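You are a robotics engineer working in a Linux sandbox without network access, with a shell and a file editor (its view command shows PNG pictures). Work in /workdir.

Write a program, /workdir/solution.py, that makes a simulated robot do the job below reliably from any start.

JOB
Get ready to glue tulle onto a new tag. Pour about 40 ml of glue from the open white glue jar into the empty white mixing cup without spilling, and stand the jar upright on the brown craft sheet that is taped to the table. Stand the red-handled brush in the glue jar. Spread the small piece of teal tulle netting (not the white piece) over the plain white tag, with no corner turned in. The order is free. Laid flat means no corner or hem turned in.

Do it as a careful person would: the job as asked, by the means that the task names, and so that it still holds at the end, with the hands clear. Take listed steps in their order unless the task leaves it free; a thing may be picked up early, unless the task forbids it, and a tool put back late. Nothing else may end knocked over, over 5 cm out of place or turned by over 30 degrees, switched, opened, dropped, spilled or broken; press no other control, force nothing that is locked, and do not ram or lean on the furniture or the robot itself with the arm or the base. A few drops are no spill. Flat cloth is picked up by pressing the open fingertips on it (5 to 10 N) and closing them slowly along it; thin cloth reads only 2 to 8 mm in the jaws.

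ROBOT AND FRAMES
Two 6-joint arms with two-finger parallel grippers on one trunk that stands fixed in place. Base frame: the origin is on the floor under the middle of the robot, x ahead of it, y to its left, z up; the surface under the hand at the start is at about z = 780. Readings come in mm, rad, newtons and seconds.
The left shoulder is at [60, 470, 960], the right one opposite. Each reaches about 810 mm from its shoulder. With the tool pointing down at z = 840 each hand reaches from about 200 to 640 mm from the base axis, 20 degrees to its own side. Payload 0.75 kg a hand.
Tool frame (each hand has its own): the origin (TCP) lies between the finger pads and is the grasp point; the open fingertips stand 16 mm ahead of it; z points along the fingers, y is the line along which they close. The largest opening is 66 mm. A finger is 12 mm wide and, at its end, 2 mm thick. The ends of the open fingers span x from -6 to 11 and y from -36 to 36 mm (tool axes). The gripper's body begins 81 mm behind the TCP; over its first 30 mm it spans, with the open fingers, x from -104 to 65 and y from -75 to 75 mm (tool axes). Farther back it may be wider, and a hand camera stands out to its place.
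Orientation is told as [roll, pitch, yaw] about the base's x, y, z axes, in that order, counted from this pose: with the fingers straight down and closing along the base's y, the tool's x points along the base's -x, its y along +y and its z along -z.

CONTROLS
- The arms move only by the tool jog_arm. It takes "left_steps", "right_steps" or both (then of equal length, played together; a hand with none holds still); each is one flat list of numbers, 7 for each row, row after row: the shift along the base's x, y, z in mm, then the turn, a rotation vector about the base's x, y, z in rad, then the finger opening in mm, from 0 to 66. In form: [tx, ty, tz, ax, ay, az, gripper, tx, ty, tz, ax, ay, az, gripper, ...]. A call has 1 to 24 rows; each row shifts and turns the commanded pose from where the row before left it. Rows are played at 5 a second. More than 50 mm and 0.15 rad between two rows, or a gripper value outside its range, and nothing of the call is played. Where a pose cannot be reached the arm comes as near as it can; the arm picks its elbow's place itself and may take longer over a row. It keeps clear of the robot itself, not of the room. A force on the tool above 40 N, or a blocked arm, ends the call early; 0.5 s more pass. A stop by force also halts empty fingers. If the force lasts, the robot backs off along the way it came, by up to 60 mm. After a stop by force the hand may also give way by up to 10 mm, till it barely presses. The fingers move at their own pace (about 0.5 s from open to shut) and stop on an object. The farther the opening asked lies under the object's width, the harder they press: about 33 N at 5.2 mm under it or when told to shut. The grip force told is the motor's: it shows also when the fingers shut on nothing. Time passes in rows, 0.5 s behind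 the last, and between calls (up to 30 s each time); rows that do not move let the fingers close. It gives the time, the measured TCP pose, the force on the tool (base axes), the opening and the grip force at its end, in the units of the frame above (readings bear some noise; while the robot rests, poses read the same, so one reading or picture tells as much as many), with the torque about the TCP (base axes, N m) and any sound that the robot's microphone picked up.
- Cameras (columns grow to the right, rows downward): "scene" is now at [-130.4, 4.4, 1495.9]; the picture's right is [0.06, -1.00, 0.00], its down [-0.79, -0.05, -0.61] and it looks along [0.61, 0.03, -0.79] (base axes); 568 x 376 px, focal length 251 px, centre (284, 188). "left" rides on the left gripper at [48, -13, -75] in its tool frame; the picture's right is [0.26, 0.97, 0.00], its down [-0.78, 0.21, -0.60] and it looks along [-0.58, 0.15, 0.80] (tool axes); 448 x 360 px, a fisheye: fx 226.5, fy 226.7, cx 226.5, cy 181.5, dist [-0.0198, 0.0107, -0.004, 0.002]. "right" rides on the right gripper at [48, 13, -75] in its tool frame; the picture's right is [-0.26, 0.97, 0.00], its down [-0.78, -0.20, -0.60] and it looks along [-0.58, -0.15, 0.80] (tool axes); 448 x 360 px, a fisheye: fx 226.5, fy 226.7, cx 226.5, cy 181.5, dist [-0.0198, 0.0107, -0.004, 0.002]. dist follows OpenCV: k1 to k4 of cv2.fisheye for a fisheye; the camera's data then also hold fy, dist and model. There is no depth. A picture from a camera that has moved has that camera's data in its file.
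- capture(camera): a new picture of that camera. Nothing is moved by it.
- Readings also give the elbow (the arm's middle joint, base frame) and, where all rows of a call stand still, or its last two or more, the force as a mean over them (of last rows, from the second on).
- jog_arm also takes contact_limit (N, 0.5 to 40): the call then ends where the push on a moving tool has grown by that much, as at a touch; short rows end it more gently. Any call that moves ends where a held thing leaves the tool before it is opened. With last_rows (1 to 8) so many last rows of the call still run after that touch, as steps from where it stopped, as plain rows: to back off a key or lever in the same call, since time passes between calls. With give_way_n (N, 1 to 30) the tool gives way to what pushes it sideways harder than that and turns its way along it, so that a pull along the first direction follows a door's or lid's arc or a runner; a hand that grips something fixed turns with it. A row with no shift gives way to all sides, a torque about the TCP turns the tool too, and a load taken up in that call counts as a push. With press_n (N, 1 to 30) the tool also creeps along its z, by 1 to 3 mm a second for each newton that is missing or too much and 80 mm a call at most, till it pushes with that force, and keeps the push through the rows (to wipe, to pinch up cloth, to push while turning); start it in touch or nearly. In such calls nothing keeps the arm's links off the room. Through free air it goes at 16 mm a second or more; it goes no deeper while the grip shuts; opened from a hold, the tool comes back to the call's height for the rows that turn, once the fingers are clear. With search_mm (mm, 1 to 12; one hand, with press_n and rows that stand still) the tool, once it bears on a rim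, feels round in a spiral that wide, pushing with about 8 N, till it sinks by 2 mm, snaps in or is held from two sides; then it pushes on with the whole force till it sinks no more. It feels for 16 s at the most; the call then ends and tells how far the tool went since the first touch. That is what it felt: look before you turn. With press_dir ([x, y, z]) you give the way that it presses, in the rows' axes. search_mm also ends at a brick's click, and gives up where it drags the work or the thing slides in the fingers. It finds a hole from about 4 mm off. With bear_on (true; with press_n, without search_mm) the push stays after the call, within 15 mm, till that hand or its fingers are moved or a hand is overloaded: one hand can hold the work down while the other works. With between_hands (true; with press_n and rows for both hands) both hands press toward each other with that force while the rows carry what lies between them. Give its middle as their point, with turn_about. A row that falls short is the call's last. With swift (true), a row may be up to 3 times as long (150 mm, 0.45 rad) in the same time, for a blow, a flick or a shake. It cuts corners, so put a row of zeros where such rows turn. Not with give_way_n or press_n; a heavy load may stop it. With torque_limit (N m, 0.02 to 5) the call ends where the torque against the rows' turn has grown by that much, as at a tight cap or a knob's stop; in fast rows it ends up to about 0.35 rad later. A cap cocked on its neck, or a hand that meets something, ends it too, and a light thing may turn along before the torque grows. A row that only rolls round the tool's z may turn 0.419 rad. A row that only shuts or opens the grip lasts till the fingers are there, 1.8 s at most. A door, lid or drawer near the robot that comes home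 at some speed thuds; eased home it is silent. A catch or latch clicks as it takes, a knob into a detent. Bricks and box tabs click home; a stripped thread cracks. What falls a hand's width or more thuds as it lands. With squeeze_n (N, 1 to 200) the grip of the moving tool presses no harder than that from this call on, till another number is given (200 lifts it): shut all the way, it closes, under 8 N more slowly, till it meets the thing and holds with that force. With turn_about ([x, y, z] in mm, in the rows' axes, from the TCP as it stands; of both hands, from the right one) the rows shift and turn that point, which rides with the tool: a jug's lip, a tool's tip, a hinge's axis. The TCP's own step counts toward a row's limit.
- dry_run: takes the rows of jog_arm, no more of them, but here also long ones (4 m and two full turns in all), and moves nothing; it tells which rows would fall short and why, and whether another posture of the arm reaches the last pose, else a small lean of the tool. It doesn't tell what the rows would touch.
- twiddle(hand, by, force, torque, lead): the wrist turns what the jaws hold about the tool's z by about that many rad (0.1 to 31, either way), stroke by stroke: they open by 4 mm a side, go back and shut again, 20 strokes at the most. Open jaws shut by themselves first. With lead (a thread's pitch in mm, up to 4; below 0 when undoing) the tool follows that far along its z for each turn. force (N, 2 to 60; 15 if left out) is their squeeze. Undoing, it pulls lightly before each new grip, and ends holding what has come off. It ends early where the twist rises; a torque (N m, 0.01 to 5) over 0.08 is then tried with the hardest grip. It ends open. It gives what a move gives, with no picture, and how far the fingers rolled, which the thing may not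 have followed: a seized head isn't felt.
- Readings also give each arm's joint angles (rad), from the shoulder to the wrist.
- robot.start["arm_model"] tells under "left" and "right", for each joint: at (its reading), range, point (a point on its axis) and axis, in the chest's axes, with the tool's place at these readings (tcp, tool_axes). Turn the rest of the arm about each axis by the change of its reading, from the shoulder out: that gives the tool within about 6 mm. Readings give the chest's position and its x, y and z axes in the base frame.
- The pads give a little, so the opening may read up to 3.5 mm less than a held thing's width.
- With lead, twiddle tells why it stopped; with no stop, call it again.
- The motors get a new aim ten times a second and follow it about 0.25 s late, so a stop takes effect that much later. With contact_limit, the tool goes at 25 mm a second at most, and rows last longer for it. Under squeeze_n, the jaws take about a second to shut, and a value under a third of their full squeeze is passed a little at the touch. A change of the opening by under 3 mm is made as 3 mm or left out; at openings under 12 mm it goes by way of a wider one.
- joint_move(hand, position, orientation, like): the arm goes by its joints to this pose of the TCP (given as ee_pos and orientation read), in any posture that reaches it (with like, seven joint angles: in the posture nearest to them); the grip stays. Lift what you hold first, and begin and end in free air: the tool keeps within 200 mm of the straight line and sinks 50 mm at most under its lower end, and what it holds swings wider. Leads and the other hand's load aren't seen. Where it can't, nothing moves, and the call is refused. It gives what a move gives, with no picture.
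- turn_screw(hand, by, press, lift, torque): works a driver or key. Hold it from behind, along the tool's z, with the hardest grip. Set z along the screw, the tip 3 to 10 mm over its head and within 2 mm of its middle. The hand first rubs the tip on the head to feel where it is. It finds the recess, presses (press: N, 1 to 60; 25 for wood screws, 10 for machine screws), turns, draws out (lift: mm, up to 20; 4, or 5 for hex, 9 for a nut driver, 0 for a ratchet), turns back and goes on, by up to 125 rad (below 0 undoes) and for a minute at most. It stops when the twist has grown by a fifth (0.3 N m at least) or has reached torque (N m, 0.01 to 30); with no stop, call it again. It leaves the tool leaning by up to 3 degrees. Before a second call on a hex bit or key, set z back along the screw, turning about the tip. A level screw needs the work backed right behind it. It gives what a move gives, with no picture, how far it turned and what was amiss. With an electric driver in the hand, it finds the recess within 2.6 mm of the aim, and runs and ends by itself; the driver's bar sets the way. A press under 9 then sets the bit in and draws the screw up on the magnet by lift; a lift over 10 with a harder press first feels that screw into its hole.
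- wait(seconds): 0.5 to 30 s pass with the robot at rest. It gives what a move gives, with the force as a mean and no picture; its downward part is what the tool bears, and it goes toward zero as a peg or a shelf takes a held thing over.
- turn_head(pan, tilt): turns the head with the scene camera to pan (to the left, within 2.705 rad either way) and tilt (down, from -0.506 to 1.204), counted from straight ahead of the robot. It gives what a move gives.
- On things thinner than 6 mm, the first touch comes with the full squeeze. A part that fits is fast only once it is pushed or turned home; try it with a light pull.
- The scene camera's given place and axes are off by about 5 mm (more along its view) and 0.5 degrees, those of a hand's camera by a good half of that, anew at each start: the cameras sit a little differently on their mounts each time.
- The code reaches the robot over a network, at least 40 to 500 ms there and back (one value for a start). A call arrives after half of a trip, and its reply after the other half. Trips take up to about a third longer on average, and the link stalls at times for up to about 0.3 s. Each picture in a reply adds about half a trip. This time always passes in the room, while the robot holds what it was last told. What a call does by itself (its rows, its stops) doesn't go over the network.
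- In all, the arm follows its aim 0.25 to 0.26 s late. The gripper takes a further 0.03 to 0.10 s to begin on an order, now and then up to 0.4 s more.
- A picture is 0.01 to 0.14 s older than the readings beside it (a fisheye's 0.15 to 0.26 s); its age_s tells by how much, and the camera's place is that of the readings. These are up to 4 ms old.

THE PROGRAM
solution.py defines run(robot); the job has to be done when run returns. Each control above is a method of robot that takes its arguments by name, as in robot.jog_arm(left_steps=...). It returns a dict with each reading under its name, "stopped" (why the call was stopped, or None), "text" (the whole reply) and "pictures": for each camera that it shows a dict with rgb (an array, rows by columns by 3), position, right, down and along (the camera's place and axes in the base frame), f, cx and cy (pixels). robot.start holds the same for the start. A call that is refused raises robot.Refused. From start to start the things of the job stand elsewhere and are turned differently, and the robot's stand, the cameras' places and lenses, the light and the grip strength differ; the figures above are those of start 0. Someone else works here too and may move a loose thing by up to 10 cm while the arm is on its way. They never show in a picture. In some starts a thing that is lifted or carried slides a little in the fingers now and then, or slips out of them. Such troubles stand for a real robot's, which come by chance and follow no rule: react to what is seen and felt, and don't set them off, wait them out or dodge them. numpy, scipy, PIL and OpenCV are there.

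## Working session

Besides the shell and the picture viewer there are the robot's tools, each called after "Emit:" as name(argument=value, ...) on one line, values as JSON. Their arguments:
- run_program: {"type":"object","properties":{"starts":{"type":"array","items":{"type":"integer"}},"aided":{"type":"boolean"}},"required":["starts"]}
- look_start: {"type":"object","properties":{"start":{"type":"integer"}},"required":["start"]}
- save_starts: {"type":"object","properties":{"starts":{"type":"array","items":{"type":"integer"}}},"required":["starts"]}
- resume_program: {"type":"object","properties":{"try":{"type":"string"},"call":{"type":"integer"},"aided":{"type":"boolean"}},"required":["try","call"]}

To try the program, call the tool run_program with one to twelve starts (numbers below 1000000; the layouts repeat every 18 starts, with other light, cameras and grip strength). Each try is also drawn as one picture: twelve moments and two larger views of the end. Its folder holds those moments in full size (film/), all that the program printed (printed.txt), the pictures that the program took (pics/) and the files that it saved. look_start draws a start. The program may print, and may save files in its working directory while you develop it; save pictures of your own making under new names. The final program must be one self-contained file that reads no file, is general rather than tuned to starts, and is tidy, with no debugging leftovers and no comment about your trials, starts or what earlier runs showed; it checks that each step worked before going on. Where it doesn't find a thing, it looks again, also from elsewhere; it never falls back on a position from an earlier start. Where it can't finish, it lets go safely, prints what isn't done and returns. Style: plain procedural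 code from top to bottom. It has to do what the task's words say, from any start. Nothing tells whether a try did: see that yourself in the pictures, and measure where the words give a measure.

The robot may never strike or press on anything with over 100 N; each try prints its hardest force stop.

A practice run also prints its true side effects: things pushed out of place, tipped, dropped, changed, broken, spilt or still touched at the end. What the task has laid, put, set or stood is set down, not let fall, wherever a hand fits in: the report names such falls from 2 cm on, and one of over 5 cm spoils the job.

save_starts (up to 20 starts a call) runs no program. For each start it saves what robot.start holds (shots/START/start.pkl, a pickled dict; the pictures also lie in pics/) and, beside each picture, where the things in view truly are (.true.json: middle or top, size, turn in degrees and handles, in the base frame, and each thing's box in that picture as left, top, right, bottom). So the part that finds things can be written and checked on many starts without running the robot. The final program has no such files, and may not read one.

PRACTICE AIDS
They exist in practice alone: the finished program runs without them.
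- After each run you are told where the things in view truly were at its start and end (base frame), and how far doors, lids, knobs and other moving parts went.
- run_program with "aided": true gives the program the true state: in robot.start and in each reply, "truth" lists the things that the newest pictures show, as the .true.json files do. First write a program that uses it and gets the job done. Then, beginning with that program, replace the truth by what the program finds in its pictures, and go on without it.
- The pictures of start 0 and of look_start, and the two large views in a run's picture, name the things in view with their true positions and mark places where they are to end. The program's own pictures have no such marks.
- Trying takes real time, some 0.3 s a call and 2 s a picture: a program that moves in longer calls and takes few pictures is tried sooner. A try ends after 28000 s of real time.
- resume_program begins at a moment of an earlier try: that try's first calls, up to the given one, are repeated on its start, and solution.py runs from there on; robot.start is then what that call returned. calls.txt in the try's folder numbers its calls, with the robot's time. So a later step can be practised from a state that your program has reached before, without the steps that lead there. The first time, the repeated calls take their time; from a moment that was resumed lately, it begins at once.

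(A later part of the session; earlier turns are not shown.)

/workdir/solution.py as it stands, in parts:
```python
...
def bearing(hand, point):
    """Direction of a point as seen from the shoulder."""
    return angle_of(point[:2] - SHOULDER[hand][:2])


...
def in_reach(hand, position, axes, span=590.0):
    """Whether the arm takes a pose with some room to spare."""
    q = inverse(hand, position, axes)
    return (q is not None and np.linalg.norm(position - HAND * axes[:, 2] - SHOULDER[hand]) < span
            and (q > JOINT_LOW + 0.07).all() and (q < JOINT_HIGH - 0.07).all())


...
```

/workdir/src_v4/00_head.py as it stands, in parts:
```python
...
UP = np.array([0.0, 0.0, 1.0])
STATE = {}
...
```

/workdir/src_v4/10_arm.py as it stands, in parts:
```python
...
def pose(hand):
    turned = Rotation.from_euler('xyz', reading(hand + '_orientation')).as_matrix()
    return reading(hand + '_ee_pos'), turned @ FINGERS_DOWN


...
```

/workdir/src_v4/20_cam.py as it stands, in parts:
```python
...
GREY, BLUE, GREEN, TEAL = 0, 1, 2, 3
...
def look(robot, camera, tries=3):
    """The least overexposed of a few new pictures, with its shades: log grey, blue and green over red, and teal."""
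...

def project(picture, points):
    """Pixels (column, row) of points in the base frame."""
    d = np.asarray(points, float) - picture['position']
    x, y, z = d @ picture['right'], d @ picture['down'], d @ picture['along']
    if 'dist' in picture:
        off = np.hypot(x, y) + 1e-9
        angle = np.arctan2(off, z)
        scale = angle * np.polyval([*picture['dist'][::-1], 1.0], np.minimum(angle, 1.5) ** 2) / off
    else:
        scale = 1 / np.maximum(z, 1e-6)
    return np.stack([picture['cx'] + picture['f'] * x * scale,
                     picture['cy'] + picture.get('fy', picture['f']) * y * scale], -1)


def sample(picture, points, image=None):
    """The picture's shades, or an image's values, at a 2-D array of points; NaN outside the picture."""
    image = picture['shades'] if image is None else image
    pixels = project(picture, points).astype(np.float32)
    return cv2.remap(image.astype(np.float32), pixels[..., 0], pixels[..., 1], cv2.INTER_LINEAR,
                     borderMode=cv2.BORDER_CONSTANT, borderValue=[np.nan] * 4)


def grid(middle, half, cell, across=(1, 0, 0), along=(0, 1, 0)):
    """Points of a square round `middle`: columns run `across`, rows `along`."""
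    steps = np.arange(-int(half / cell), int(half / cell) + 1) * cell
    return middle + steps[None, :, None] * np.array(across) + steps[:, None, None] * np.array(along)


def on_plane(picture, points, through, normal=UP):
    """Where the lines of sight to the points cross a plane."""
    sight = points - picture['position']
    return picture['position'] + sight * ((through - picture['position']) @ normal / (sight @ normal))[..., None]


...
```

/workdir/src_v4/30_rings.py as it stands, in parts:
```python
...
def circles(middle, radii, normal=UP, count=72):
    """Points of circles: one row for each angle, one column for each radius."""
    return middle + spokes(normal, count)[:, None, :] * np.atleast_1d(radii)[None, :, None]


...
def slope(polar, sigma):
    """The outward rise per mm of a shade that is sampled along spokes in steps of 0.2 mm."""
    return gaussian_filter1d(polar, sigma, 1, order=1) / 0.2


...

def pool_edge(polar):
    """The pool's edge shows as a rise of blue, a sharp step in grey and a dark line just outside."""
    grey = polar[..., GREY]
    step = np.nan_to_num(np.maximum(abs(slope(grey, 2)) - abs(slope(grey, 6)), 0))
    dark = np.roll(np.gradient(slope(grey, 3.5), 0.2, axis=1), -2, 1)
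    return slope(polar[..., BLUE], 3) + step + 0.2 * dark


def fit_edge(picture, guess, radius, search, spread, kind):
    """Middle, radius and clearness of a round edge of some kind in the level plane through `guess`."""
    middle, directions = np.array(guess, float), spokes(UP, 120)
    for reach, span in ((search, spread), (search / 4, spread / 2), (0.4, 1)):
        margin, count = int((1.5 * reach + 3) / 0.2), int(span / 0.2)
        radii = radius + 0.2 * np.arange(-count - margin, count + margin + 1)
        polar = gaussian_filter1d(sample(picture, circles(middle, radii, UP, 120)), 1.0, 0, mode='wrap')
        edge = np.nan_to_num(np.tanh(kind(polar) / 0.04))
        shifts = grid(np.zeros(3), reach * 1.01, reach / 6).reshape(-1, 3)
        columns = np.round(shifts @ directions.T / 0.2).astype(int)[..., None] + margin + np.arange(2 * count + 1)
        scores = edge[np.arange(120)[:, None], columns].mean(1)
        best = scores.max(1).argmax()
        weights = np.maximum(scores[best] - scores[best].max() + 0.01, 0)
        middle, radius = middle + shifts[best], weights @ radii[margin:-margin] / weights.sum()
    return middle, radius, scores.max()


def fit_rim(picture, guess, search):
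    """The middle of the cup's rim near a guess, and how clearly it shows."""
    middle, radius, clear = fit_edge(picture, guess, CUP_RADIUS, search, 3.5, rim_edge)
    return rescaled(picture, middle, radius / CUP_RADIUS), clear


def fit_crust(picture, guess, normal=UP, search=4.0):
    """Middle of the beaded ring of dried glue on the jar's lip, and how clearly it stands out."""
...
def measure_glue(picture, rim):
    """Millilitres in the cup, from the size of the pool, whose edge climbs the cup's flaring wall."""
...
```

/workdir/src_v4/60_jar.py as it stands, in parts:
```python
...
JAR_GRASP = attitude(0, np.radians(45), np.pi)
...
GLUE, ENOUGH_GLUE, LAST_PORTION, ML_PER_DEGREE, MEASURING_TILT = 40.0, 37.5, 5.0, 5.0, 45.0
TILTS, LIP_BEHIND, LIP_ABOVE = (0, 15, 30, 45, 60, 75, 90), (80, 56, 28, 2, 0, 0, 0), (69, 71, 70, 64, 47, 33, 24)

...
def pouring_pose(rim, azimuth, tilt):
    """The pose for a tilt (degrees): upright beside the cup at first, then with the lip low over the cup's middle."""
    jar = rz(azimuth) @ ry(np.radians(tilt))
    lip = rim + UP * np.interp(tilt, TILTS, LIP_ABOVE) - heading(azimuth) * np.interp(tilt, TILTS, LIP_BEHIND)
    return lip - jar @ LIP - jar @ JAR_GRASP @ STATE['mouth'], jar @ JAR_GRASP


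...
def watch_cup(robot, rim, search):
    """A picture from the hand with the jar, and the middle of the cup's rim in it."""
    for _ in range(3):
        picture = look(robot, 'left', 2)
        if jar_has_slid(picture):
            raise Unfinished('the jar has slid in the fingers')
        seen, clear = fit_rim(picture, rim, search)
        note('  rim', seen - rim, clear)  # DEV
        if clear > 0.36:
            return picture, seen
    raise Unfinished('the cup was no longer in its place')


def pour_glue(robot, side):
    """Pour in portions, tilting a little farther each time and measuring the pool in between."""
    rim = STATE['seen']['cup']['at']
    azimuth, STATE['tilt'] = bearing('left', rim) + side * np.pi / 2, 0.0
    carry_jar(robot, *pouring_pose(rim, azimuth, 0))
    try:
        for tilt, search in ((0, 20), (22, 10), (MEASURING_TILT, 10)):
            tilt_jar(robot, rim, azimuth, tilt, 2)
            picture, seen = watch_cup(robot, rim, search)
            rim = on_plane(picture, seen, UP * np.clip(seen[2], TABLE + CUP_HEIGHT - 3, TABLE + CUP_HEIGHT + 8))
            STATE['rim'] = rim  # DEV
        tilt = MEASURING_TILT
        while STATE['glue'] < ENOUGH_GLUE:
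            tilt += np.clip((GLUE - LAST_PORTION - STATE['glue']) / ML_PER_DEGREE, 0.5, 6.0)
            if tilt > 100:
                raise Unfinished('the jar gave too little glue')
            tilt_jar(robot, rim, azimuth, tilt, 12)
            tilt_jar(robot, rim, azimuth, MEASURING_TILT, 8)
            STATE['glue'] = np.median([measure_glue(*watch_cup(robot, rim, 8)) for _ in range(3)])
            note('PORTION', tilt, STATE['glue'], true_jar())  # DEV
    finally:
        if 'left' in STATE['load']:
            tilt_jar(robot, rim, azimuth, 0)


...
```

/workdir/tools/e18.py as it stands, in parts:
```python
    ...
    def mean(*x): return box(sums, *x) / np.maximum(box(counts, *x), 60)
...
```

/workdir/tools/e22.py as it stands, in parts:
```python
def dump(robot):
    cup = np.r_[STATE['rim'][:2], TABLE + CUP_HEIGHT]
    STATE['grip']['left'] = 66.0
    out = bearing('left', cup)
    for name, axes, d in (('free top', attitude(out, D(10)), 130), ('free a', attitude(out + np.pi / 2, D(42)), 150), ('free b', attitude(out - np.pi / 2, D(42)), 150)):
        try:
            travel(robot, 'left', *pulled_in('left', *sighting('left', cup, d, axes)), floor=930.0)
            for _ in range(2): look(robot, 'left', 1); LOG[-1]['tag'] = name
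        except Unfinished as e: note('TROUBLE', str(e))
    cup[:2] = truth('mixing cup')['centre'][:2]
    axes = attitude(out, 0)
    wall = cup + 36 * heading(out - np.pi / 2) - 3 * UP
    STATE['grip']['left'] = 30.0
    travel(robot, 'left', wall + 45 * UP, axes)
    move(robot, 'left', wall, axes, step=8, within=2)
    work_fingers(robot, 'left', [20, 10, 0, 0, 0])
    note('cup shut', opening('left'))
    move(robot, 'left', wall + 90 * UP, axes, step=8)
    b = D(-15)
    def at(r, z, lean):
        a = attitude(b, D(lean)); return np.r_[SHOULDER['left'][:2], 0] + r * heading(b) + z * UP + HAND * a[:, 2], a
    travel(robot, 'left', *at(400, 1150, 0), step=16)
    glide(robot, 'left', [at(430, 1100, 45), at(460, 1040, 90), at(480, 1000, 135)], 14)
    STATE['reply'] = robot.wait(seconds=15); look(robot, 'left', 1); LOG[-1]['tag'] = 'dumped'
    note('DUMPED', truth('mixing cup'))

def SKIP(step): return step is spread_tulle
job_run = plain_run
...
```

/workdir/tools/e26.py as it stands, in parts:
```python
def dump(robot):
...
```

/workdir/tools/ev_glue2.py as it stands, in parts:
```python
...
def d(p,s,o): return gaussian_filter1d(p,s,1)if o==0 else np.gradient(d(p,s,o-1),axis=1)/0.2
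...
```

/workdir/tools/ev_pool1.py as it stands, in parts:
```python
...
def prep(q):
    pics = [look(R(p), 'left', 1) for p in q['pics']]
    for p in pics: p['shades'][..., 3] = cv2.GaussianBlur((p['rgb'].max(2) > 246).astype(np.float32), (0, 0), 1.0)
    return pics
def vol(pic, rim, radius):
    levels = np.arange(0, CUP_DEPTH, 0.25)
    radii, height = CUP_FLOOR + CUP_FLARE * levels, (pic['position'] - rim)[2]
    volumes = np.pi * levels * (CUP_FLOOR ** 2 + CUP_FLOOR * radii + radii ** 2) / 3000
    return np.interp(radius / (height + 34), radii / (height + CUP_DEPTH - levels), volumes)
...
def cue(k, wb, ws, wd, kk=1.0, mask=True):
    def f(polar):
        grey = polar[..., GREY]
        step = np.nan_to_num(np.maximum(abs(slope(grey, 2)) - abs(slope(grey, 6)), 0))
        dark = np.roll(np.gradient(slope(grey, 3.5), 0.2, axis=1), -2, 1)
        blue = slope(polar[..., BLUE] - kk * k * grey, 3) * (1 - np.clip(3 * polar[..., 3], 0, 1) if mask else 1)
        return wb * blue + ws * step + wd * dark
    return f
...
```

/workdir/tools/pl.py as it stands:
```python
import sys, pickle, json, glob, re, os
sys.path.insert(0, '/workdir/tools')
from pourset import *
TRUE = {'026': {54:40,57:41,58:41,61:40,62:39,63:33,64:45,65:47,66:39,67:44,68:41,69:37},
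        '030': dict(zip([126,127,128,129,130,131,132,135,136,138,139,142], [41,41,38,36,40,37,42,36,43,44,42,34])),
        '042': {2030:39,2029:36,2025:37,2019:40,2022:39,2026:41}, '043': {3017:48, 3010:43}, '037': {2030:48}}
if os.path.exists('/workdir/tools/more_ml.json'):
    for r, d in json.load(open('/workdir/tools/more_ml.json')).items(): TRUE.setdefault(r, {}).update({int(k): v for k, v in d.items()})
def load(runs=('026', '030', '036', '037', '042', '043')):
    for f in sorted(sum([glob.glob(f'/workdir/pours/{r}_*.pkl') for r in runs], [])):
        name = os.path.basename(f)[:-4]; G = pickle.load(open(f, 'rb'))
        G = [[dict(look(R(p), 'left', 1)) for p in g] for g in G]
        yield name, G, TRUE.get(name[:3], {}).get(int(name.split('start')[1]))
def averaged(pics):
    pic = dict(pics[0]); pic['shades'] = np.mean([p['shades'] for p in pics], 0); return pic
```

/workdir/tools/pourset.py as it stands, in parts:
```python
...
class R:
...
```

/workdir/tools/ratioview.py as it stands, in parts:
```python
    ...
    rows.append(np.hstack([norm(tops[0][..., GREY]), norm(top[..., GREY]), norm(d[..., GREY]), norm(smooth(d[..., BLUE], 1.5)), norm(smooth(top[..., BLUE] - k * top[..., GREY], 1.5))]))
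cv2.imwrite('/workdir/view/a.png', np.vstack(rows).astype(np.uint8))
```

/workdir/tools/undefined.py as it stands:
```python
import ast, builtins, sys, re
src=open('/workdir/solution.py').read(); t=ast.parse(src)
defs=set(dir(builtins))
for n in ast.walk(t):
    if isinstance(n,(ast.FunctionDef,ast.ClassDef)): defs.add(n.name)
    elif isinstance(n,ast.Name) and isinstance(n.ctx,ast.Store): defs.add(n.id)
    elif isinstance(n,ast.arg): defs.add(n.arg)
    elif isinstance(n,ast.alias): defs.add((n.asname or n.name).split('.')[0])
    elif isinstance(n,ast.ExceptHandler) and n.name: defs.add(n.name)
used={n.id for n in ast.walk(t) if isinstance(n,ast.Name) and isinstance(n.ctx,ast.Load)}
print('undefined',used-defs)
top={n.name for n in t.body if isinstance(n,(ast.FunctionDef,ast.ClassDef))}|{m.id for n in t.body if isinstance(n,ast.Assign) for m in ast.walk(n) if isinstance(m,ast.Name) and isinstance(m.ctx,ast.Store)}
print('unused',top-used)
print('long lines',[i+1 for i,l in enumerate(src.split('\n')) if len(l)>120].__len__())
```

```bash
cd /workdir/tools && cat > ev_pool2.py <<'E'
from ev_pool1 import *
L = [(n, averaged(prep(seq[-1])), seq[-1]['rim'], ml) for n, seq, ml in S if ml]
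def clipped(p, r): return sample(p, circles(r - 34 * UP, np.arange(4, 27, 1.0), UP, 90))[..., 3].mean()
L.sort(key=lambda l: clipped(l[1], l[2]))
def m2(pic, rim, k, wb, ws, wd, mask):
    return vol(pic, rim, fit_edge(pic, rim - 34 * UP, 29.5, 2.0, 5.0, cue(k, wb, ws, wd, 1, mask))[1])
print(' ' * 30, *[f'{n[-4:].strip("start_"):>4s}' for n, p, r, ml in L])
print(' ' * 30, *[f'{clipped(p, r) * 100:4.0f}' for n, p, r, ml in L])
for a in [(0, 1, 1, .2, False), (0.09, 1, 1, .2, False), (0.09, 1, 0, 0, False), (0.09, 1, 0, 0, True), (0.09, 2, 0.3, .2, True), (0.09, 2, 0, .2, True), (0.05, 1, 0, 0, True), (0, 1, 0, 0, True), (0, 0, 0, .3, True), (0, 0, 1, 0, True)]:
    e = np.array([m2(p, r, *a) - ml for n, p, r, ml in L]); print(f'{str(a):30s}', *[f'{x:4.0f}' for x in e])
E
python3 ev_pool2.py
```

```text
                               2026 3017   65   66 3010  136   64  132  126   54 2022  131  138   57   58  135   67   61 2019  130 2030   68 2030  128   69  139  129  142  127   62   63 2025 2029
                                  0    0    0    0    3    7    8    9    9   10   16   19   19   25   26   31   32   33   36   39   42   45   47   59   62   69   75   91   93   95   97   98   99
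(0, 1, 1, 0.2, False)            -3   -2   -3   -2    1    1   -3   -1   -1   -2   -1    4   -1    1   -3    1    0    2    1   -9    2    3    2    1    1    1    2    3    3    1    3    2    3
(0.09, 1, 1, 0.2, False)         -3   -3   -6   -2   -0    0   -4   -4   -1   -2   -1    4  -10    0   -3    1   -0    1    1   -9    2    3    1    1    1    1    1    2    2    1    2    2    3
(0.09, 1, 0, 0, False)           -4   -7   -9  -15    0   -6   -4   -1   -1    0   -3    3   -2   -1   -3   -0   -1   -0    0   -1   -3   -2   -5    5    7    1   -6   -3    2    3   13    6   -4
(0.09, 1, 0, 0, True)            -4   -7   -9  -15    0   -6   -4   -1   -1    0   -3    3   -2   -0   -2    1   -1    5    1   -1   -3   -2   -5    5    8    1    4   10    3    5   14    7    9
(0.09, 2, 0.3, 0.2, True)        -5   -5   -8   -2    1   -7   -6   -1   -2   -1   -2    3   -3    1   -3    2   -0    3    1   -7   -2   -4   -1    3    2    2    2    5    3    3    3    3    4
(0.09, 2, 0, 0.2, True)          -7   -7   -8    0    1   -7   -6   -2   -2   -1   -3    2   -2    1   -3    2    1    6    0   -5   -1   -4   -2    5    6    3    2    9    4    5    9    4    7
(0.05, 1, 0, 0, True)            -3   -7   -2    4    6   -5   -3    0    1    3   -2    4   -1   -1   -1    4   -1    9    3   -1   -2   -1   -5    7   12    5    8   13    5    7   16    9   11
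(0, 1, 0, 0, True)                0   -2    1    7   11   -3   -0    2    5    7   -0    8   -0   -4    3   10   -3   13    7    1   -5    1   -4   10   16   11   11   16   11   13   17   12   14
(0, 0, 0, 0.3, True)             -8  -14   -8   -2   -1   -9   -8   -6   -3   -3   -2    4  -15    3   -5    4    4    6    2  -10  -15   -9  -15    4    5    4    2    7    5    5    3    3    5
(0, 0, 1, 0, True)               -3   -3  -23   -2   -0    0   -4   -4   -1   -2   -1    4   -0    1   -3    0   -0    0    0   -1   -0    3    2    0   -0   -0    1    1    1   -0    1    1    2
```

```bash
cd /workdir/tools && cat > ev_pool3.py <<'E'
from ev_pool1 import *
for n, seq, ml in S:
    if not ml or n[:3] == '026' and n[-2:] not in ('65', '64', '66'): continue
    out = []
    for q in seq[:1] + seq[-4:]:
        p = averaged(prep(q)); r = q['rim']
        mid, radius, clear = fit_edge(p, r - 34 * UP, 29.5, 3.0, 5.0, cue(0, 0.5, 1, 0.1, 1, False))
        v = vol(p, r, radius); depth = 49 - v / 2.7
        off = (on_plane(p, mid, r - depth * UP) - r)[:2] / depth * 34
        out.append(f'{v:3.0f}({off[0]:4.1f},{off[1]:4.1f}){clear:.2f}'.replace('0.', '.'))
    print(n[-4:], ml, *out)
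E
python3 ev_pool3.py
```

```text
rt64 45   0(-.7, .2).70   0(-.7, .3).59  19( .1, .4).71  29(-1.0, .3).75  41(-.5, .4).67
rt65 47   0( .0,-.6).55   0( .0,-.9).48  12(-.4,-1.0).59  39( .8,-.6).62  50(-.1,-1.9).48
rt66 39   0(-.2,-.9).63   0(-.2,-.9).63   0(-.0,-.5).52  19(-.3,-.4).65  37(-.2,-.9).59
t126 41   3( 2.1,-.8).42   3( 2.1,-.8).42   5( 1.6,-1.0).50  28( 1.1,-.2).61  40( 1.4,-.7).61
t127 41   2( .4, 1.7).52   7( .5, 2.2).48  23( .2, 1.6).56  36(-.1, 1.9).57  43(-.0, 1.8).57
t128 38   0(-.9,-.7).49   0(-.9,-.7).49   5( .0,-.5).56  21(-1.0,-.9).61  39(-1.1,-.5).61
t129 36   2( .5, 1.1).50   6( 1.4, 1.1).55   8( .9, 1.9).63  24( .4, 1.3).76  37( .4, 1.1).76
t130 40   0( .1,-.7).57   0( .1,-.7).57   2( .2,-1.3).51  24(-.1,-1.1).61  43(-.4,-1.7).51
t131 37   0( .2, .3).50   2(-.5,-.1).51   9(-.7,-1.2).42  28(-1.2,-.1).49  41(-.8,-.9).55
t132 42   1(-.8,-.2).64   1(-.9,-.1).65  15(-.9, .2).67  34(-.5,-.2).63  40(-1.1,-.1).65
t135 36   1(-.5,-.5).46   0(-.7,-.5).49   9(-.1, .2).68  28(-.6,-.2).71  37(-.8,-.6).73
t136 43   0(-.9, .6).52  10(-1.1, .7).60  18(-1.0, 1.1).52  35(-.9, .1).53  44(-1.1,-.4).50
t138 44   2(-.6,-1.7).68   1(-.5,-1.2).59  13(-.4,-.7).72  35(-.3,-.9).61  44(-.4,-1.2).53
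t139 42   0(-1.0,-1.1).56   1(-.9,-1.1).55  15(-1.1,-.7).76  36(-.8,-.6).63  43(-.9,-1.0).68
t142 34   2( 1.6, 1.6).47   2( 1.6, 1.6).47   7( 2.3, 2.0).44  23( 1.8, 2.0).57  36( 1.7, 2.0).57
2030 48   0( .6,-1.0).39   0(-.1,-3.6).36  15( .7,-.4).53  30(-.2,-.2).53  50(-.1,-1.6).54
2019 40   1( .7, 1.0).53  25( .5, 1.2).80  33( .6, 1.1).79  37( .4, 1.1).80  41( .6, 1.2).80
2022 39   0(-.6, .1).71  23(-.8,-.1).57  38(-.8,-.3).57  37(-.4,-.3).56  38(-.8,-.3).57
2025 37   1(-.8,-.4).55  24(-.8,-.0).79  32(-.8,-.2).78  36(-.8,-.0).78  39(-.8,-.2).75
2026 41   0(-.5, .3).70   8(-1.9, .1).53  12(-.8, .1).69  26(-1.0, .5).73  39(-.5, .1).65
2029 36   0(-1.0,-1.0).48   2(-.6,-.8).58  16(-.5,-.4).76  32(-.9,-.5).72  39(-.9,-.7).80
2030 39   0( .5,-1.3).42   0( .5,-1.3).42   0( .1,-3.3).37  15( .6,-.2).51  41( .1,-1.5).53
3010 43   0( .3,-.7).62  24( .5,-.4).64  36( .8,-1.4).60  35( .5,-.6).59  43( .1,-.9).62
3017 48   0( .1,-.4).49  37( .0,-.7).54  40( .0,-.6).51  45( .2,-1.1).52  46(-.1,-1.0).53
```

```bash
cd /workdir/tools && cat > ev_pool4.py <<'E'
from ev_pool1 import *
V = {'old': (0, 1, 1, .2), 'half': (0, .5, 1, .1), 'step': (0, 0, 1, 0), 'half0': (0, .5, 1, 0), 'one0': (0, 1, 1, 0), 'k': (0.05, 1, 1, 0), 'q': (0, .25, 1, .05), 'soft': (0, .25, .5, .05), 'hard': (0, 1, 2, .2)}
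def job(item):
    n, seq, ml = item; res = []
    for q in seq[-4:]:
        pics = prep(q); avg = averaged(pics); r = q['rim']; d = {}
        m = lambda p, rim, a: vol(p, rim, fit_edge(p, rim - 34 * UP, 29.5, 2.0, 5.0, cue(*a, 1, False))[1])
        d['clip'] = sample(avg, circles(r - 34 * UP, np.arange(4, 27, 1.0), UP, 90))[..., 3].mean()
        d['z'] = r[2]; d['cam'] = avg['position'][2]
        for k, a in V.items():
            d[k + ':avg'] = m(avg, r, a); d[k + ':one'] = [m(p, r, a) for p in pics]
        d['old:own'] = [m(p, fit_rim(p, r, 8)[0], V['old']) for p in pics]
        res.append(d)
    return n, res, ml
if __name__ == '__main__':
    from multiprocessing import Pool
    pickle.dump(Pool(2).map(job, S), open('/tmp/poolres.pkl', 'wb'))
E
time timeout 550 python3 ev_pool4.py; cat > ev_pool5.py <<'E'
import pickle, numpy as np
Rr = pickle.load(open('/tmp/poolres.pkl', 'rb')); L = [(n, r[-1], ml) for n, r, ml in Rr if ml]
c = np.array([d['clip'] for n, d, ml in L]); ml = np.array([l[2] for l in L])
def rep(name, f):
    e = np.array([f(d) for n, d, _ in L]) - ml; p = np.polyfit(c, e, 1); r = e - np.polyval(p, c)
    print(f'{name:14s} mean {e.mean():4.1f} sd {e.std():.2f} [{e.min():.1f} {e.max():.1f}]  clip fit {p[0]:.1f} {p[1]:.1f} sd {r.std():.2f} [{r.min():.1f} {r.max():.1f}]')
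rep('now', lambda d: np.median(d['old:own']))
for k in 'old half step half0 one0 k q soft hard'.split():
    rep(k + ' avg', lambda d: d[k + ':avg']); rep(k + ' med', lambda d: np.median(d[k + ':one']));  rep(k + ' q75', lambda d: np.percentile(d[k + ':one'] + [d[k + ':avg']], 70))
E
python3 ev_pool5.py
```

```text
now            mean  0.5 sd 2.04 [-3.5 4.3]  clip fit 3.8 -1.0 sd 1.60 [-4.0 4.6]
old avg        mean  0.3 sd 2.53 [-8.6 4.4]  clip fit 4.0 -1.3 sd 2.15 [-8.9 5.0]
old med        mean  0.6 sd 2.08 [-3.7 4.5]  clip fit 4.1 -1.0 sd 1.57 [-3.6 4.7]
old q75        mean  0.9 sd 1.95 [-3.4 4.5]  clip fit 4.0 -0.7 sd 1.42 [-3.1 4.5]
half avg       mean  0.1 sd 2.50 [-8.9 3.9]  clip fit 3.0 -1.1 sd 2.30 [-9.0 4.6]
half med       mean  0.5 sd 1.94 [-3.5 4.3]  clip fit 3.3 -0.8 sd 1.61 [-2.9 4.5]
half q75       mean  0.6 sd 1.91 [-3.4 4.3]  clip fit 3.2 -0.6 sd 1.60 [-3.1 4.3]
step avg       mean -0.9 sd 4.25 [-22.9 3.7]  clip fit 5.1 -2.9 sd 3.90 [-20.0 5.6]
step med       mean -0.6 sd 4.19 [-22.2 4.1]  clip fit 5.4 -2.7 sd 3.80 [-19.5 5.8]
step q75       mean -0.4 sd 3.82 [-19.6 4.1]  clip fit 5.1 -2.4 sd 3.43 [-17.2 5.5]
half0 avg      mean  0.0 sd 1.82 [-3.8 3.8]  clip fit 2.5 -0.9 sd 1.63 [-3.0 4.6]
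half0 med      mean  0.2 sd 1.83 [-3.3 4.3]  clip fit 2.8 -0.9 sd 1.57 [-2.7 4.6]
half0 q75      mean  0.4 sd 1.84 [-3.3 4.3]  clip fit 2.6 -0.6 sd 1.62 [-2.8 4.4]
one0 avg       mean  0.2 sd 1.70 [-3.9 3.8]  clip fit 2.4 -0.7 sd 1.49 [-3.4 4.1]
one0 med       mean  0.3 sd 1.92 [-4.7 4.4]  clip fit 3.1 -0.9 sd 1.63 [-3.9 4.8]
one0 q75       mean  0.6 sd 1.73 [-3.4 4.4]  clip fit 2.7 -0.5 sd 1.48 [-3.2 4.4]
k avg          mean -0.2 sd 2.02 [-5.0 3.9]  clip fit 3.1 -1.4 sd 1.74 [-3.8 4.7]
k med          mean  0.0 sd 1.94 [-3.7 4.3]  clip fit 3.4 -1.3 sd 1.57 [-2.6 4.9]
k q75          mean  0.2 sd 1.92 [-3.6 4.3]  clip fit 3.3 -1.1 sd 1.57 [-2.8 4.8]
q avg          mean  0.1 sd 1.89 [-3.7 3.8]  clip fit 2.6 -0.9 sd 1.68 [-3.0 4.6]
q med          mean  0.3 sd 1.87 [-3.2 4.1]  clip fit 3.0 -0.8 sd 1.59 [-2.7 4.4]
q q75          mean  0.5 sd 1.88 [-3.2 4.1]  clip fit 2.7 -0.6 sd 1.65 [-2.9 4.4]
soft avg       mean  0.5 sd 1.99 [-3.6 4.1]  clip fit 2.9 -0.7 sd 1.73 [-3.2 4.2]
soft med       mean  0.5 sd 1.90 [-3.5 4.4]  clip fit 3.1 -0.7 sd 1.60 [-3.1 4.5]
soft q75       mean  0.7 sd 1.94 [-3.4 4.4]  clip fit 3.0 -0.5 sd 1.67 [-3.2 4.3]
hard avg       mean -0.2 sd 2.74 [-10.4 4.1]  clip fit 3.4 -1.5 sd 2.49 [-10.2 5.0]
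hard med       mean  0.2 sd 2.13 [-4.8 4.4]  clip fit 3.7 -1.2 sd 1.74 [-3.6 5.0]
hard q75       mean  0.6 sd 2.21 [-4.5 5.7]  clip fit 3.7 -0.9 sd 1.84 [-3.6 4.6]
real	1m13.010s
user	2m16.185s
sys	0m0.345s
```

```bash
cd /workdir/tools && cat > ev_pool6.py <<'E'
import pickle, numpy as np
Rr = pickle.load(open('/tmp/poolres.pkl', 'rb'))
for n, r, ml in Rr:
    rows = {'now': [np.median(d['old:own']) for d in r], 'one0avg': [d['one0:avg'] for d in r], 'one0med': [np.median(d['one0:one']) for d in r], 'half0avg': [d['half0:avg'] for d in r]}
    A = np.array(list(rows.values())); big = A.max(0) > 20
    if np.ptp(A, axis=0)[big].max() > 2.2: print(n, ml, f"clip {r[-1]['clip']:.2f}", *[f"| {k} {' '.join(f'{x:.0f}' for x in v)}" for k, v in rows.items()])
E
python3 ev_pool6.py
```

```text
026_start65 47 clip 0.00 | now 0 12 40 44 | one0avg 0 13 39 50 | one0med 0 13 39 50 | half0avg 0 13 39 51
030_start130 40 clip 0.39 | now 0 2 25 36 | one0avg 0 12 25 39 | one0med 0 12 25 40 | half0avg 0 2 25 39
030_start132 42 clip 0.09 | now 1 16 34 42 | one0avg 2 15 34 42 | one0med 2 16 34 42 | half0avg 2 15 34 39
030_start136 43 clip 0.07 | now 10 18 36 43 | one0avg 10 20 35 43 | one0med 11 20 36 38 | half0avg 10 19 35 43
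036_start2020 None clip 0.24 | now 2 7 31 39 | one0avg 3 14 27 39 | one0med 3 14 27 38 | half0avg 3 5 30 39
036_start2027 None clip 0.07 | now 0 23 33 45 | one0avg 3 23 37 45 | one0med 3 23 38 45 | half0avg 3 23 38 45
037_start2030 48 clip 0.47 | now 0 16 31 49 | one0avg 0 17 37 50 | one0med 0 18 38 49 | half0avg 2 17 41 50
037_start407711 None clip 0.00 | now 14 23 30 45 | one0avg 14 24 39 45 | one0med 15 24 39 45 | half0avg 13 24 39 45
037_start518826 None clip 0.25 | now 0 2 16 40 | one0avg 0 3 19 40 | one0med 0 4 20 41 | half0avg 0 3 16 40
042_start2030 39 clip 0.42 | now 0 0 15 41 | one0avg 0 18 23 39 | one0med 0 15 23 40 | half0avg 0 0 23 39
043_start3010 43 clip 0.03 | now 27 40 30 44 | one0avg 29 36 35 43 | one0med 29 37 36 44 | half0avg 29 36 35 43
043_start3014 None clip 0.97 | now 12 32 37 41 | one0avg 10 31 36 41 | one0med 10 31 36 41 | half0avg 10 29 36 41
043_start3016 None clip 0.00 | now 2 17 32 40 | one0avg 3 21 32 39 | one0med 3 21 32 39 | half0avg 3 20 32 39
043_start3017 48 clip 0.00 | now 33 37 45 49 | one0avg 38 40 46 46 | one0med 37 40 46 46 | half0avg 38 40 46 45
```

```bash
cd /workdir && python3 - <<'E'
p='src/30_rings.py'; s=open(p).read()
old=s[s.index("def pool_edge"):s.index("def fit_edge")]
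new='''def pool_edge(polar):
    """The pool's edge shows as a rise of blue and a step in grey that is sharper than a shadow's."""
    grey = polar[..., GREY]
    return slope(polar[..., BLUE], 3) + np.nan_to_num(np.maximum(abs(slope(grey, 2)) - abs(slope(grey, 6)), 0))


'''
open(p,'w').write(s.replace(old,new))
p='src/20_cam.py'; s=open(p).read()
s=s.replace('''def project(picture''','''def steady_look(robot, camera):
    """A picture whose shades are the mean of several, for less grain."""
    pictures = [look(robot, camera, 1) for _ in range(4)]
    return dict(min(pictures, key=overexposed), shades=np.mean([picture['shades'] for picture in pictures], 0))


def project(picture''')
open(p,'w').write(s)
p='src/60_jar.py'; s=open(p).read()
s=s.replace("        picture = look(robot, 'left', 2)\n","        picture = steady_look(robot, 'left')\n")
s=s.replace("np.median([measure_glue(*watch_cup(robot, rim, 8)) for _ in range(3)])","measure_glue(*watch_cup(robot, rim, 8))")
open(p,'w').write(s)
E
cd tools && cat > sw_prep.py <<'E'
from pourset import *
import os
out = []
for d in sorted(sum([glob.glob(f'/workdir/runs/{r}_start*') for r in sys.argv[1:]], [])):
    if not os.path.exists(d + '/log.pkl'): continue
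    L = pickle.load(open(d + '/log.pkl', 'rb')); last = None
    for k, e in enumerate(L):
        if not (e['tag'].startswith('watch_cup') or 'watch_cup' in e['tag'] or e['tag'].startswith('set_jar_down')) or e['state']['mouth'] is None: continue
        j = [t for t in e['truth'] or [] if t['name'] == 'glue jar']
        if not j or e['reply']['t'] == last or e['reply']['left_gripper_width'] > 60: continue
        last = e['reply']['t']; STATE['reply'] = e['reply']; position, axes = pose('left')
        pic = dict(e['pic']); pic['rgb'] = pic['rgb'].copy()
        normal = axes @ JAR_GRASP.T @ UP
        mid, clear = fit_crust(pic, position + axes @ e['state']['mouth'], normal, 8.0)
        u, v = project(pic, mid).astype(int); x0, y0 = max(0, u - 100), max(0, v - 100)
        pic['rgb'] = pic['rgb'][y0:v + 100, x0:u + 100].copy(); pic['cx'] -= x0; pic['cy'] -= y0
        out.append(dict(run=d.split('/')[-1], k=k, pic=pic, mid=mid, clear=clear, jar=axes @ JAR_GRASP.T, hand=np.degrees(np.arccos(normal[2])), true=j[0]['tilt'], tag=e['tag'][:8], grip=JAR_GRASP @ axes.T @ (mid - position)))
pickle.dump(out, open('/tmp/swivel.pkl', 'wb')); print(len(out))
for run in sorted({o['run'] for o in out}):
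    d = [round(o['hand'] - o['true']) for o in out if o['run'] == run and o['hand'] > 35]
    if d and max(d) - d[0] > 3: print(run, d)
E
time timeout 550 python3 sw_prep.py 026 027 028 029 030 031 042
```

```text
486
027_start72 [5, 5, 5, 5, 5, 9]
028_start104 [-1, -1, -1, -2, -2, 3]
030_start129 [0, 0, 0, 5, 5, 5]
030_start136 [0, 0, 0, 4, 5, 4, 7]
042_start2019 [-2, -3, 1, 8, 8, 9, 8, 9, 12]
042_start2022 [0, 0, 0, 0, 1, 7, 7, 7]
042_start2025 [-1, 0, 0, 3, 3, 3, 3, 3]
042_start2029 [-1, -1, 0, 0, 1, 5]
real	0m46.178s
user	0m43.122s
sys	0m0.676s
```

```bash
cd /workdir/tools && cat > sw_view.py <<'E'
from pourset import *
O = pickle.load(open('/tmp/swivel.pkl', 'rb')); tiles = []
def tile(o):
    pic = look(R(o['pic']), 'left', 1); j = o['jar']
    g = sample(pic, grid(o['mid'], 36, 0.33, -j[:, 1], -j[:, 0]))[..., GREY]
    g = np.nan_to_num(g, nan=3); lo, hi = np.percentile(g, [3, 90]); im = cv2.cvtColor((np.clip((g - lo) / (hi - lo), 0, 1) * 255).astype(np.uint8), cv2.COLOR_GRAY2BGR)
    cv2.putText(im, f"{o['run'][-4:]} {o['hand']:.0f} d{o['hand'] - o['true']:.0f}", (3, 14), 0, 0.5, (0, 0, 255), 1); return im
rows = []
for run in sys.argv[1:]:
    os_ = [o for o in O if o['run'] == run]; rows.append(np.hstack([tile(os_[k]) for k in (0, 2, 5, -2, -1)]))
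cv2.imwrite('/workdir/view/a.png', np.vstack(rows))
o = O[0]; print(o['jar'].T @ (o['pic']['position'] - o['mid']))
E
python3 sw_view.py 042_start2019 042_start2022 030_start136 042_start2026
```

```text
[-19.97222133  15.17941513  88.32514552]
```

View /workdir/view/a.png

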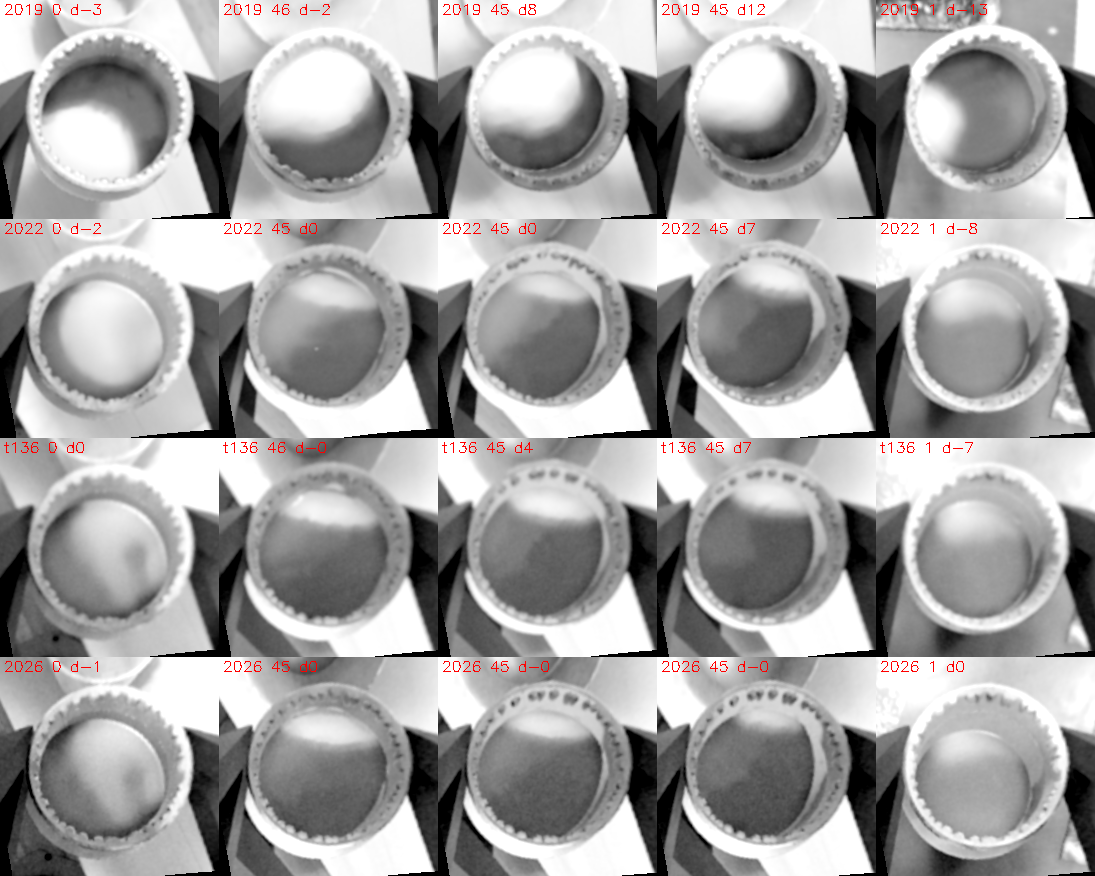

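```bash
cd /workdir && sed -i 's/(80, 56, 28, 2, 0, 0, 0), (69, 71, 70, 64, 47, 33, 24)/(80, 58, 33, 2, 0, 0, 0), (69, 73, 77, 78, 56, 37, 25)/' src/60_jar.py && python3 - <<'E'
p='src/60_jar.py'; s=open(p).read()
s=s.replace('''    """The pose for a tilt (degrees): upright beside the cup at first, then with the lip low over the cup's middle."""
''','''    """The pose for a tilt (degrees): upright beside the cup at first, then with the lip over the cup's middle.

    The lip is as low as leaves the jar's body clear of the rim, even if the jar sags in the fingers.
    """
''')
open(p,'w').write(s)
s=open('tools/e22.py').read()
a = s.index("    for name, axes, d in"); b = s.index("    cup[:2] = truth")
s = s[:a] + s[b:]
s = s.replace("return step is spread_tulle", "return step in (spread_tulle, stand_brush, clear_hands)")
open('tools/e27.py','w').write(s)
E
./build.sh tools/e27.py; python3 tools/undefined.py; python3 - <<'E'
import numpy as np
exec(open('/workdir/solution.py').read().split('import pickle')[0])
for th in (0,8,15,22,30,37,45,52,60,68,75):
    b,H=np.interp(th,TILTS,LIP_BEHIND),np.interp(th,TILTS,LIP_ABOVE)
    def gap(d):
        t=np.radians(th-d); n=(b-39)*np.cos(t)+H*np.sin(t)-6; s=(39-b)*np.sin(t)+H*np.cos(t)
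        return np.hypot(max(n,0),max(s-85,0)) if n>0 or s>85 else -1
    print(th,[round(gap(d)) for d in (0,10,15,20,25)],end='; ')
STATE['mouth']=JAR_GRASP.T@np.array([1.5,0,4.5])
CUPS = [(362,340),(308,271),(491,174),(300,343),(361,402),(351,367),(359,297),(314,261),(320,322),(348,353),(309,356),(271,485),(357,429),(284,288),(425,441),(287,153),(352,231),(330,199)]
print()
for c in CUPS:
    rim=np.r_[c,831.]
    for side in (1,-1):
        bad=[t for t in range(0,86,5) if not in_reach('left',*pouring_pose(rim,bearing('left',rim)+side*np.pi/2,t),598)]
        if bad: print(c,side,bad)
E
```

```text
undefined set()
unused set()
long lines 8
0 [35, 22, 16, 9, 2]; 8 [33, 21, 14, 8, 1]; 15 [31, 19, 13, 7, 0]; 22 [29, 17, 10, 4, -1]; 30 [27, 15, 8, 1, -1]; 37 [24, 11, 4, -1, -1]; 45 [23, 8, 1, 1, 1]; 52 [24, 11, 4, -1, -1]; 60 [23, 12, 6, 0, -1]; 68 [22, 12, 7, 2, -1]; 75 [20, 11, 7, 2, -1]; 
```

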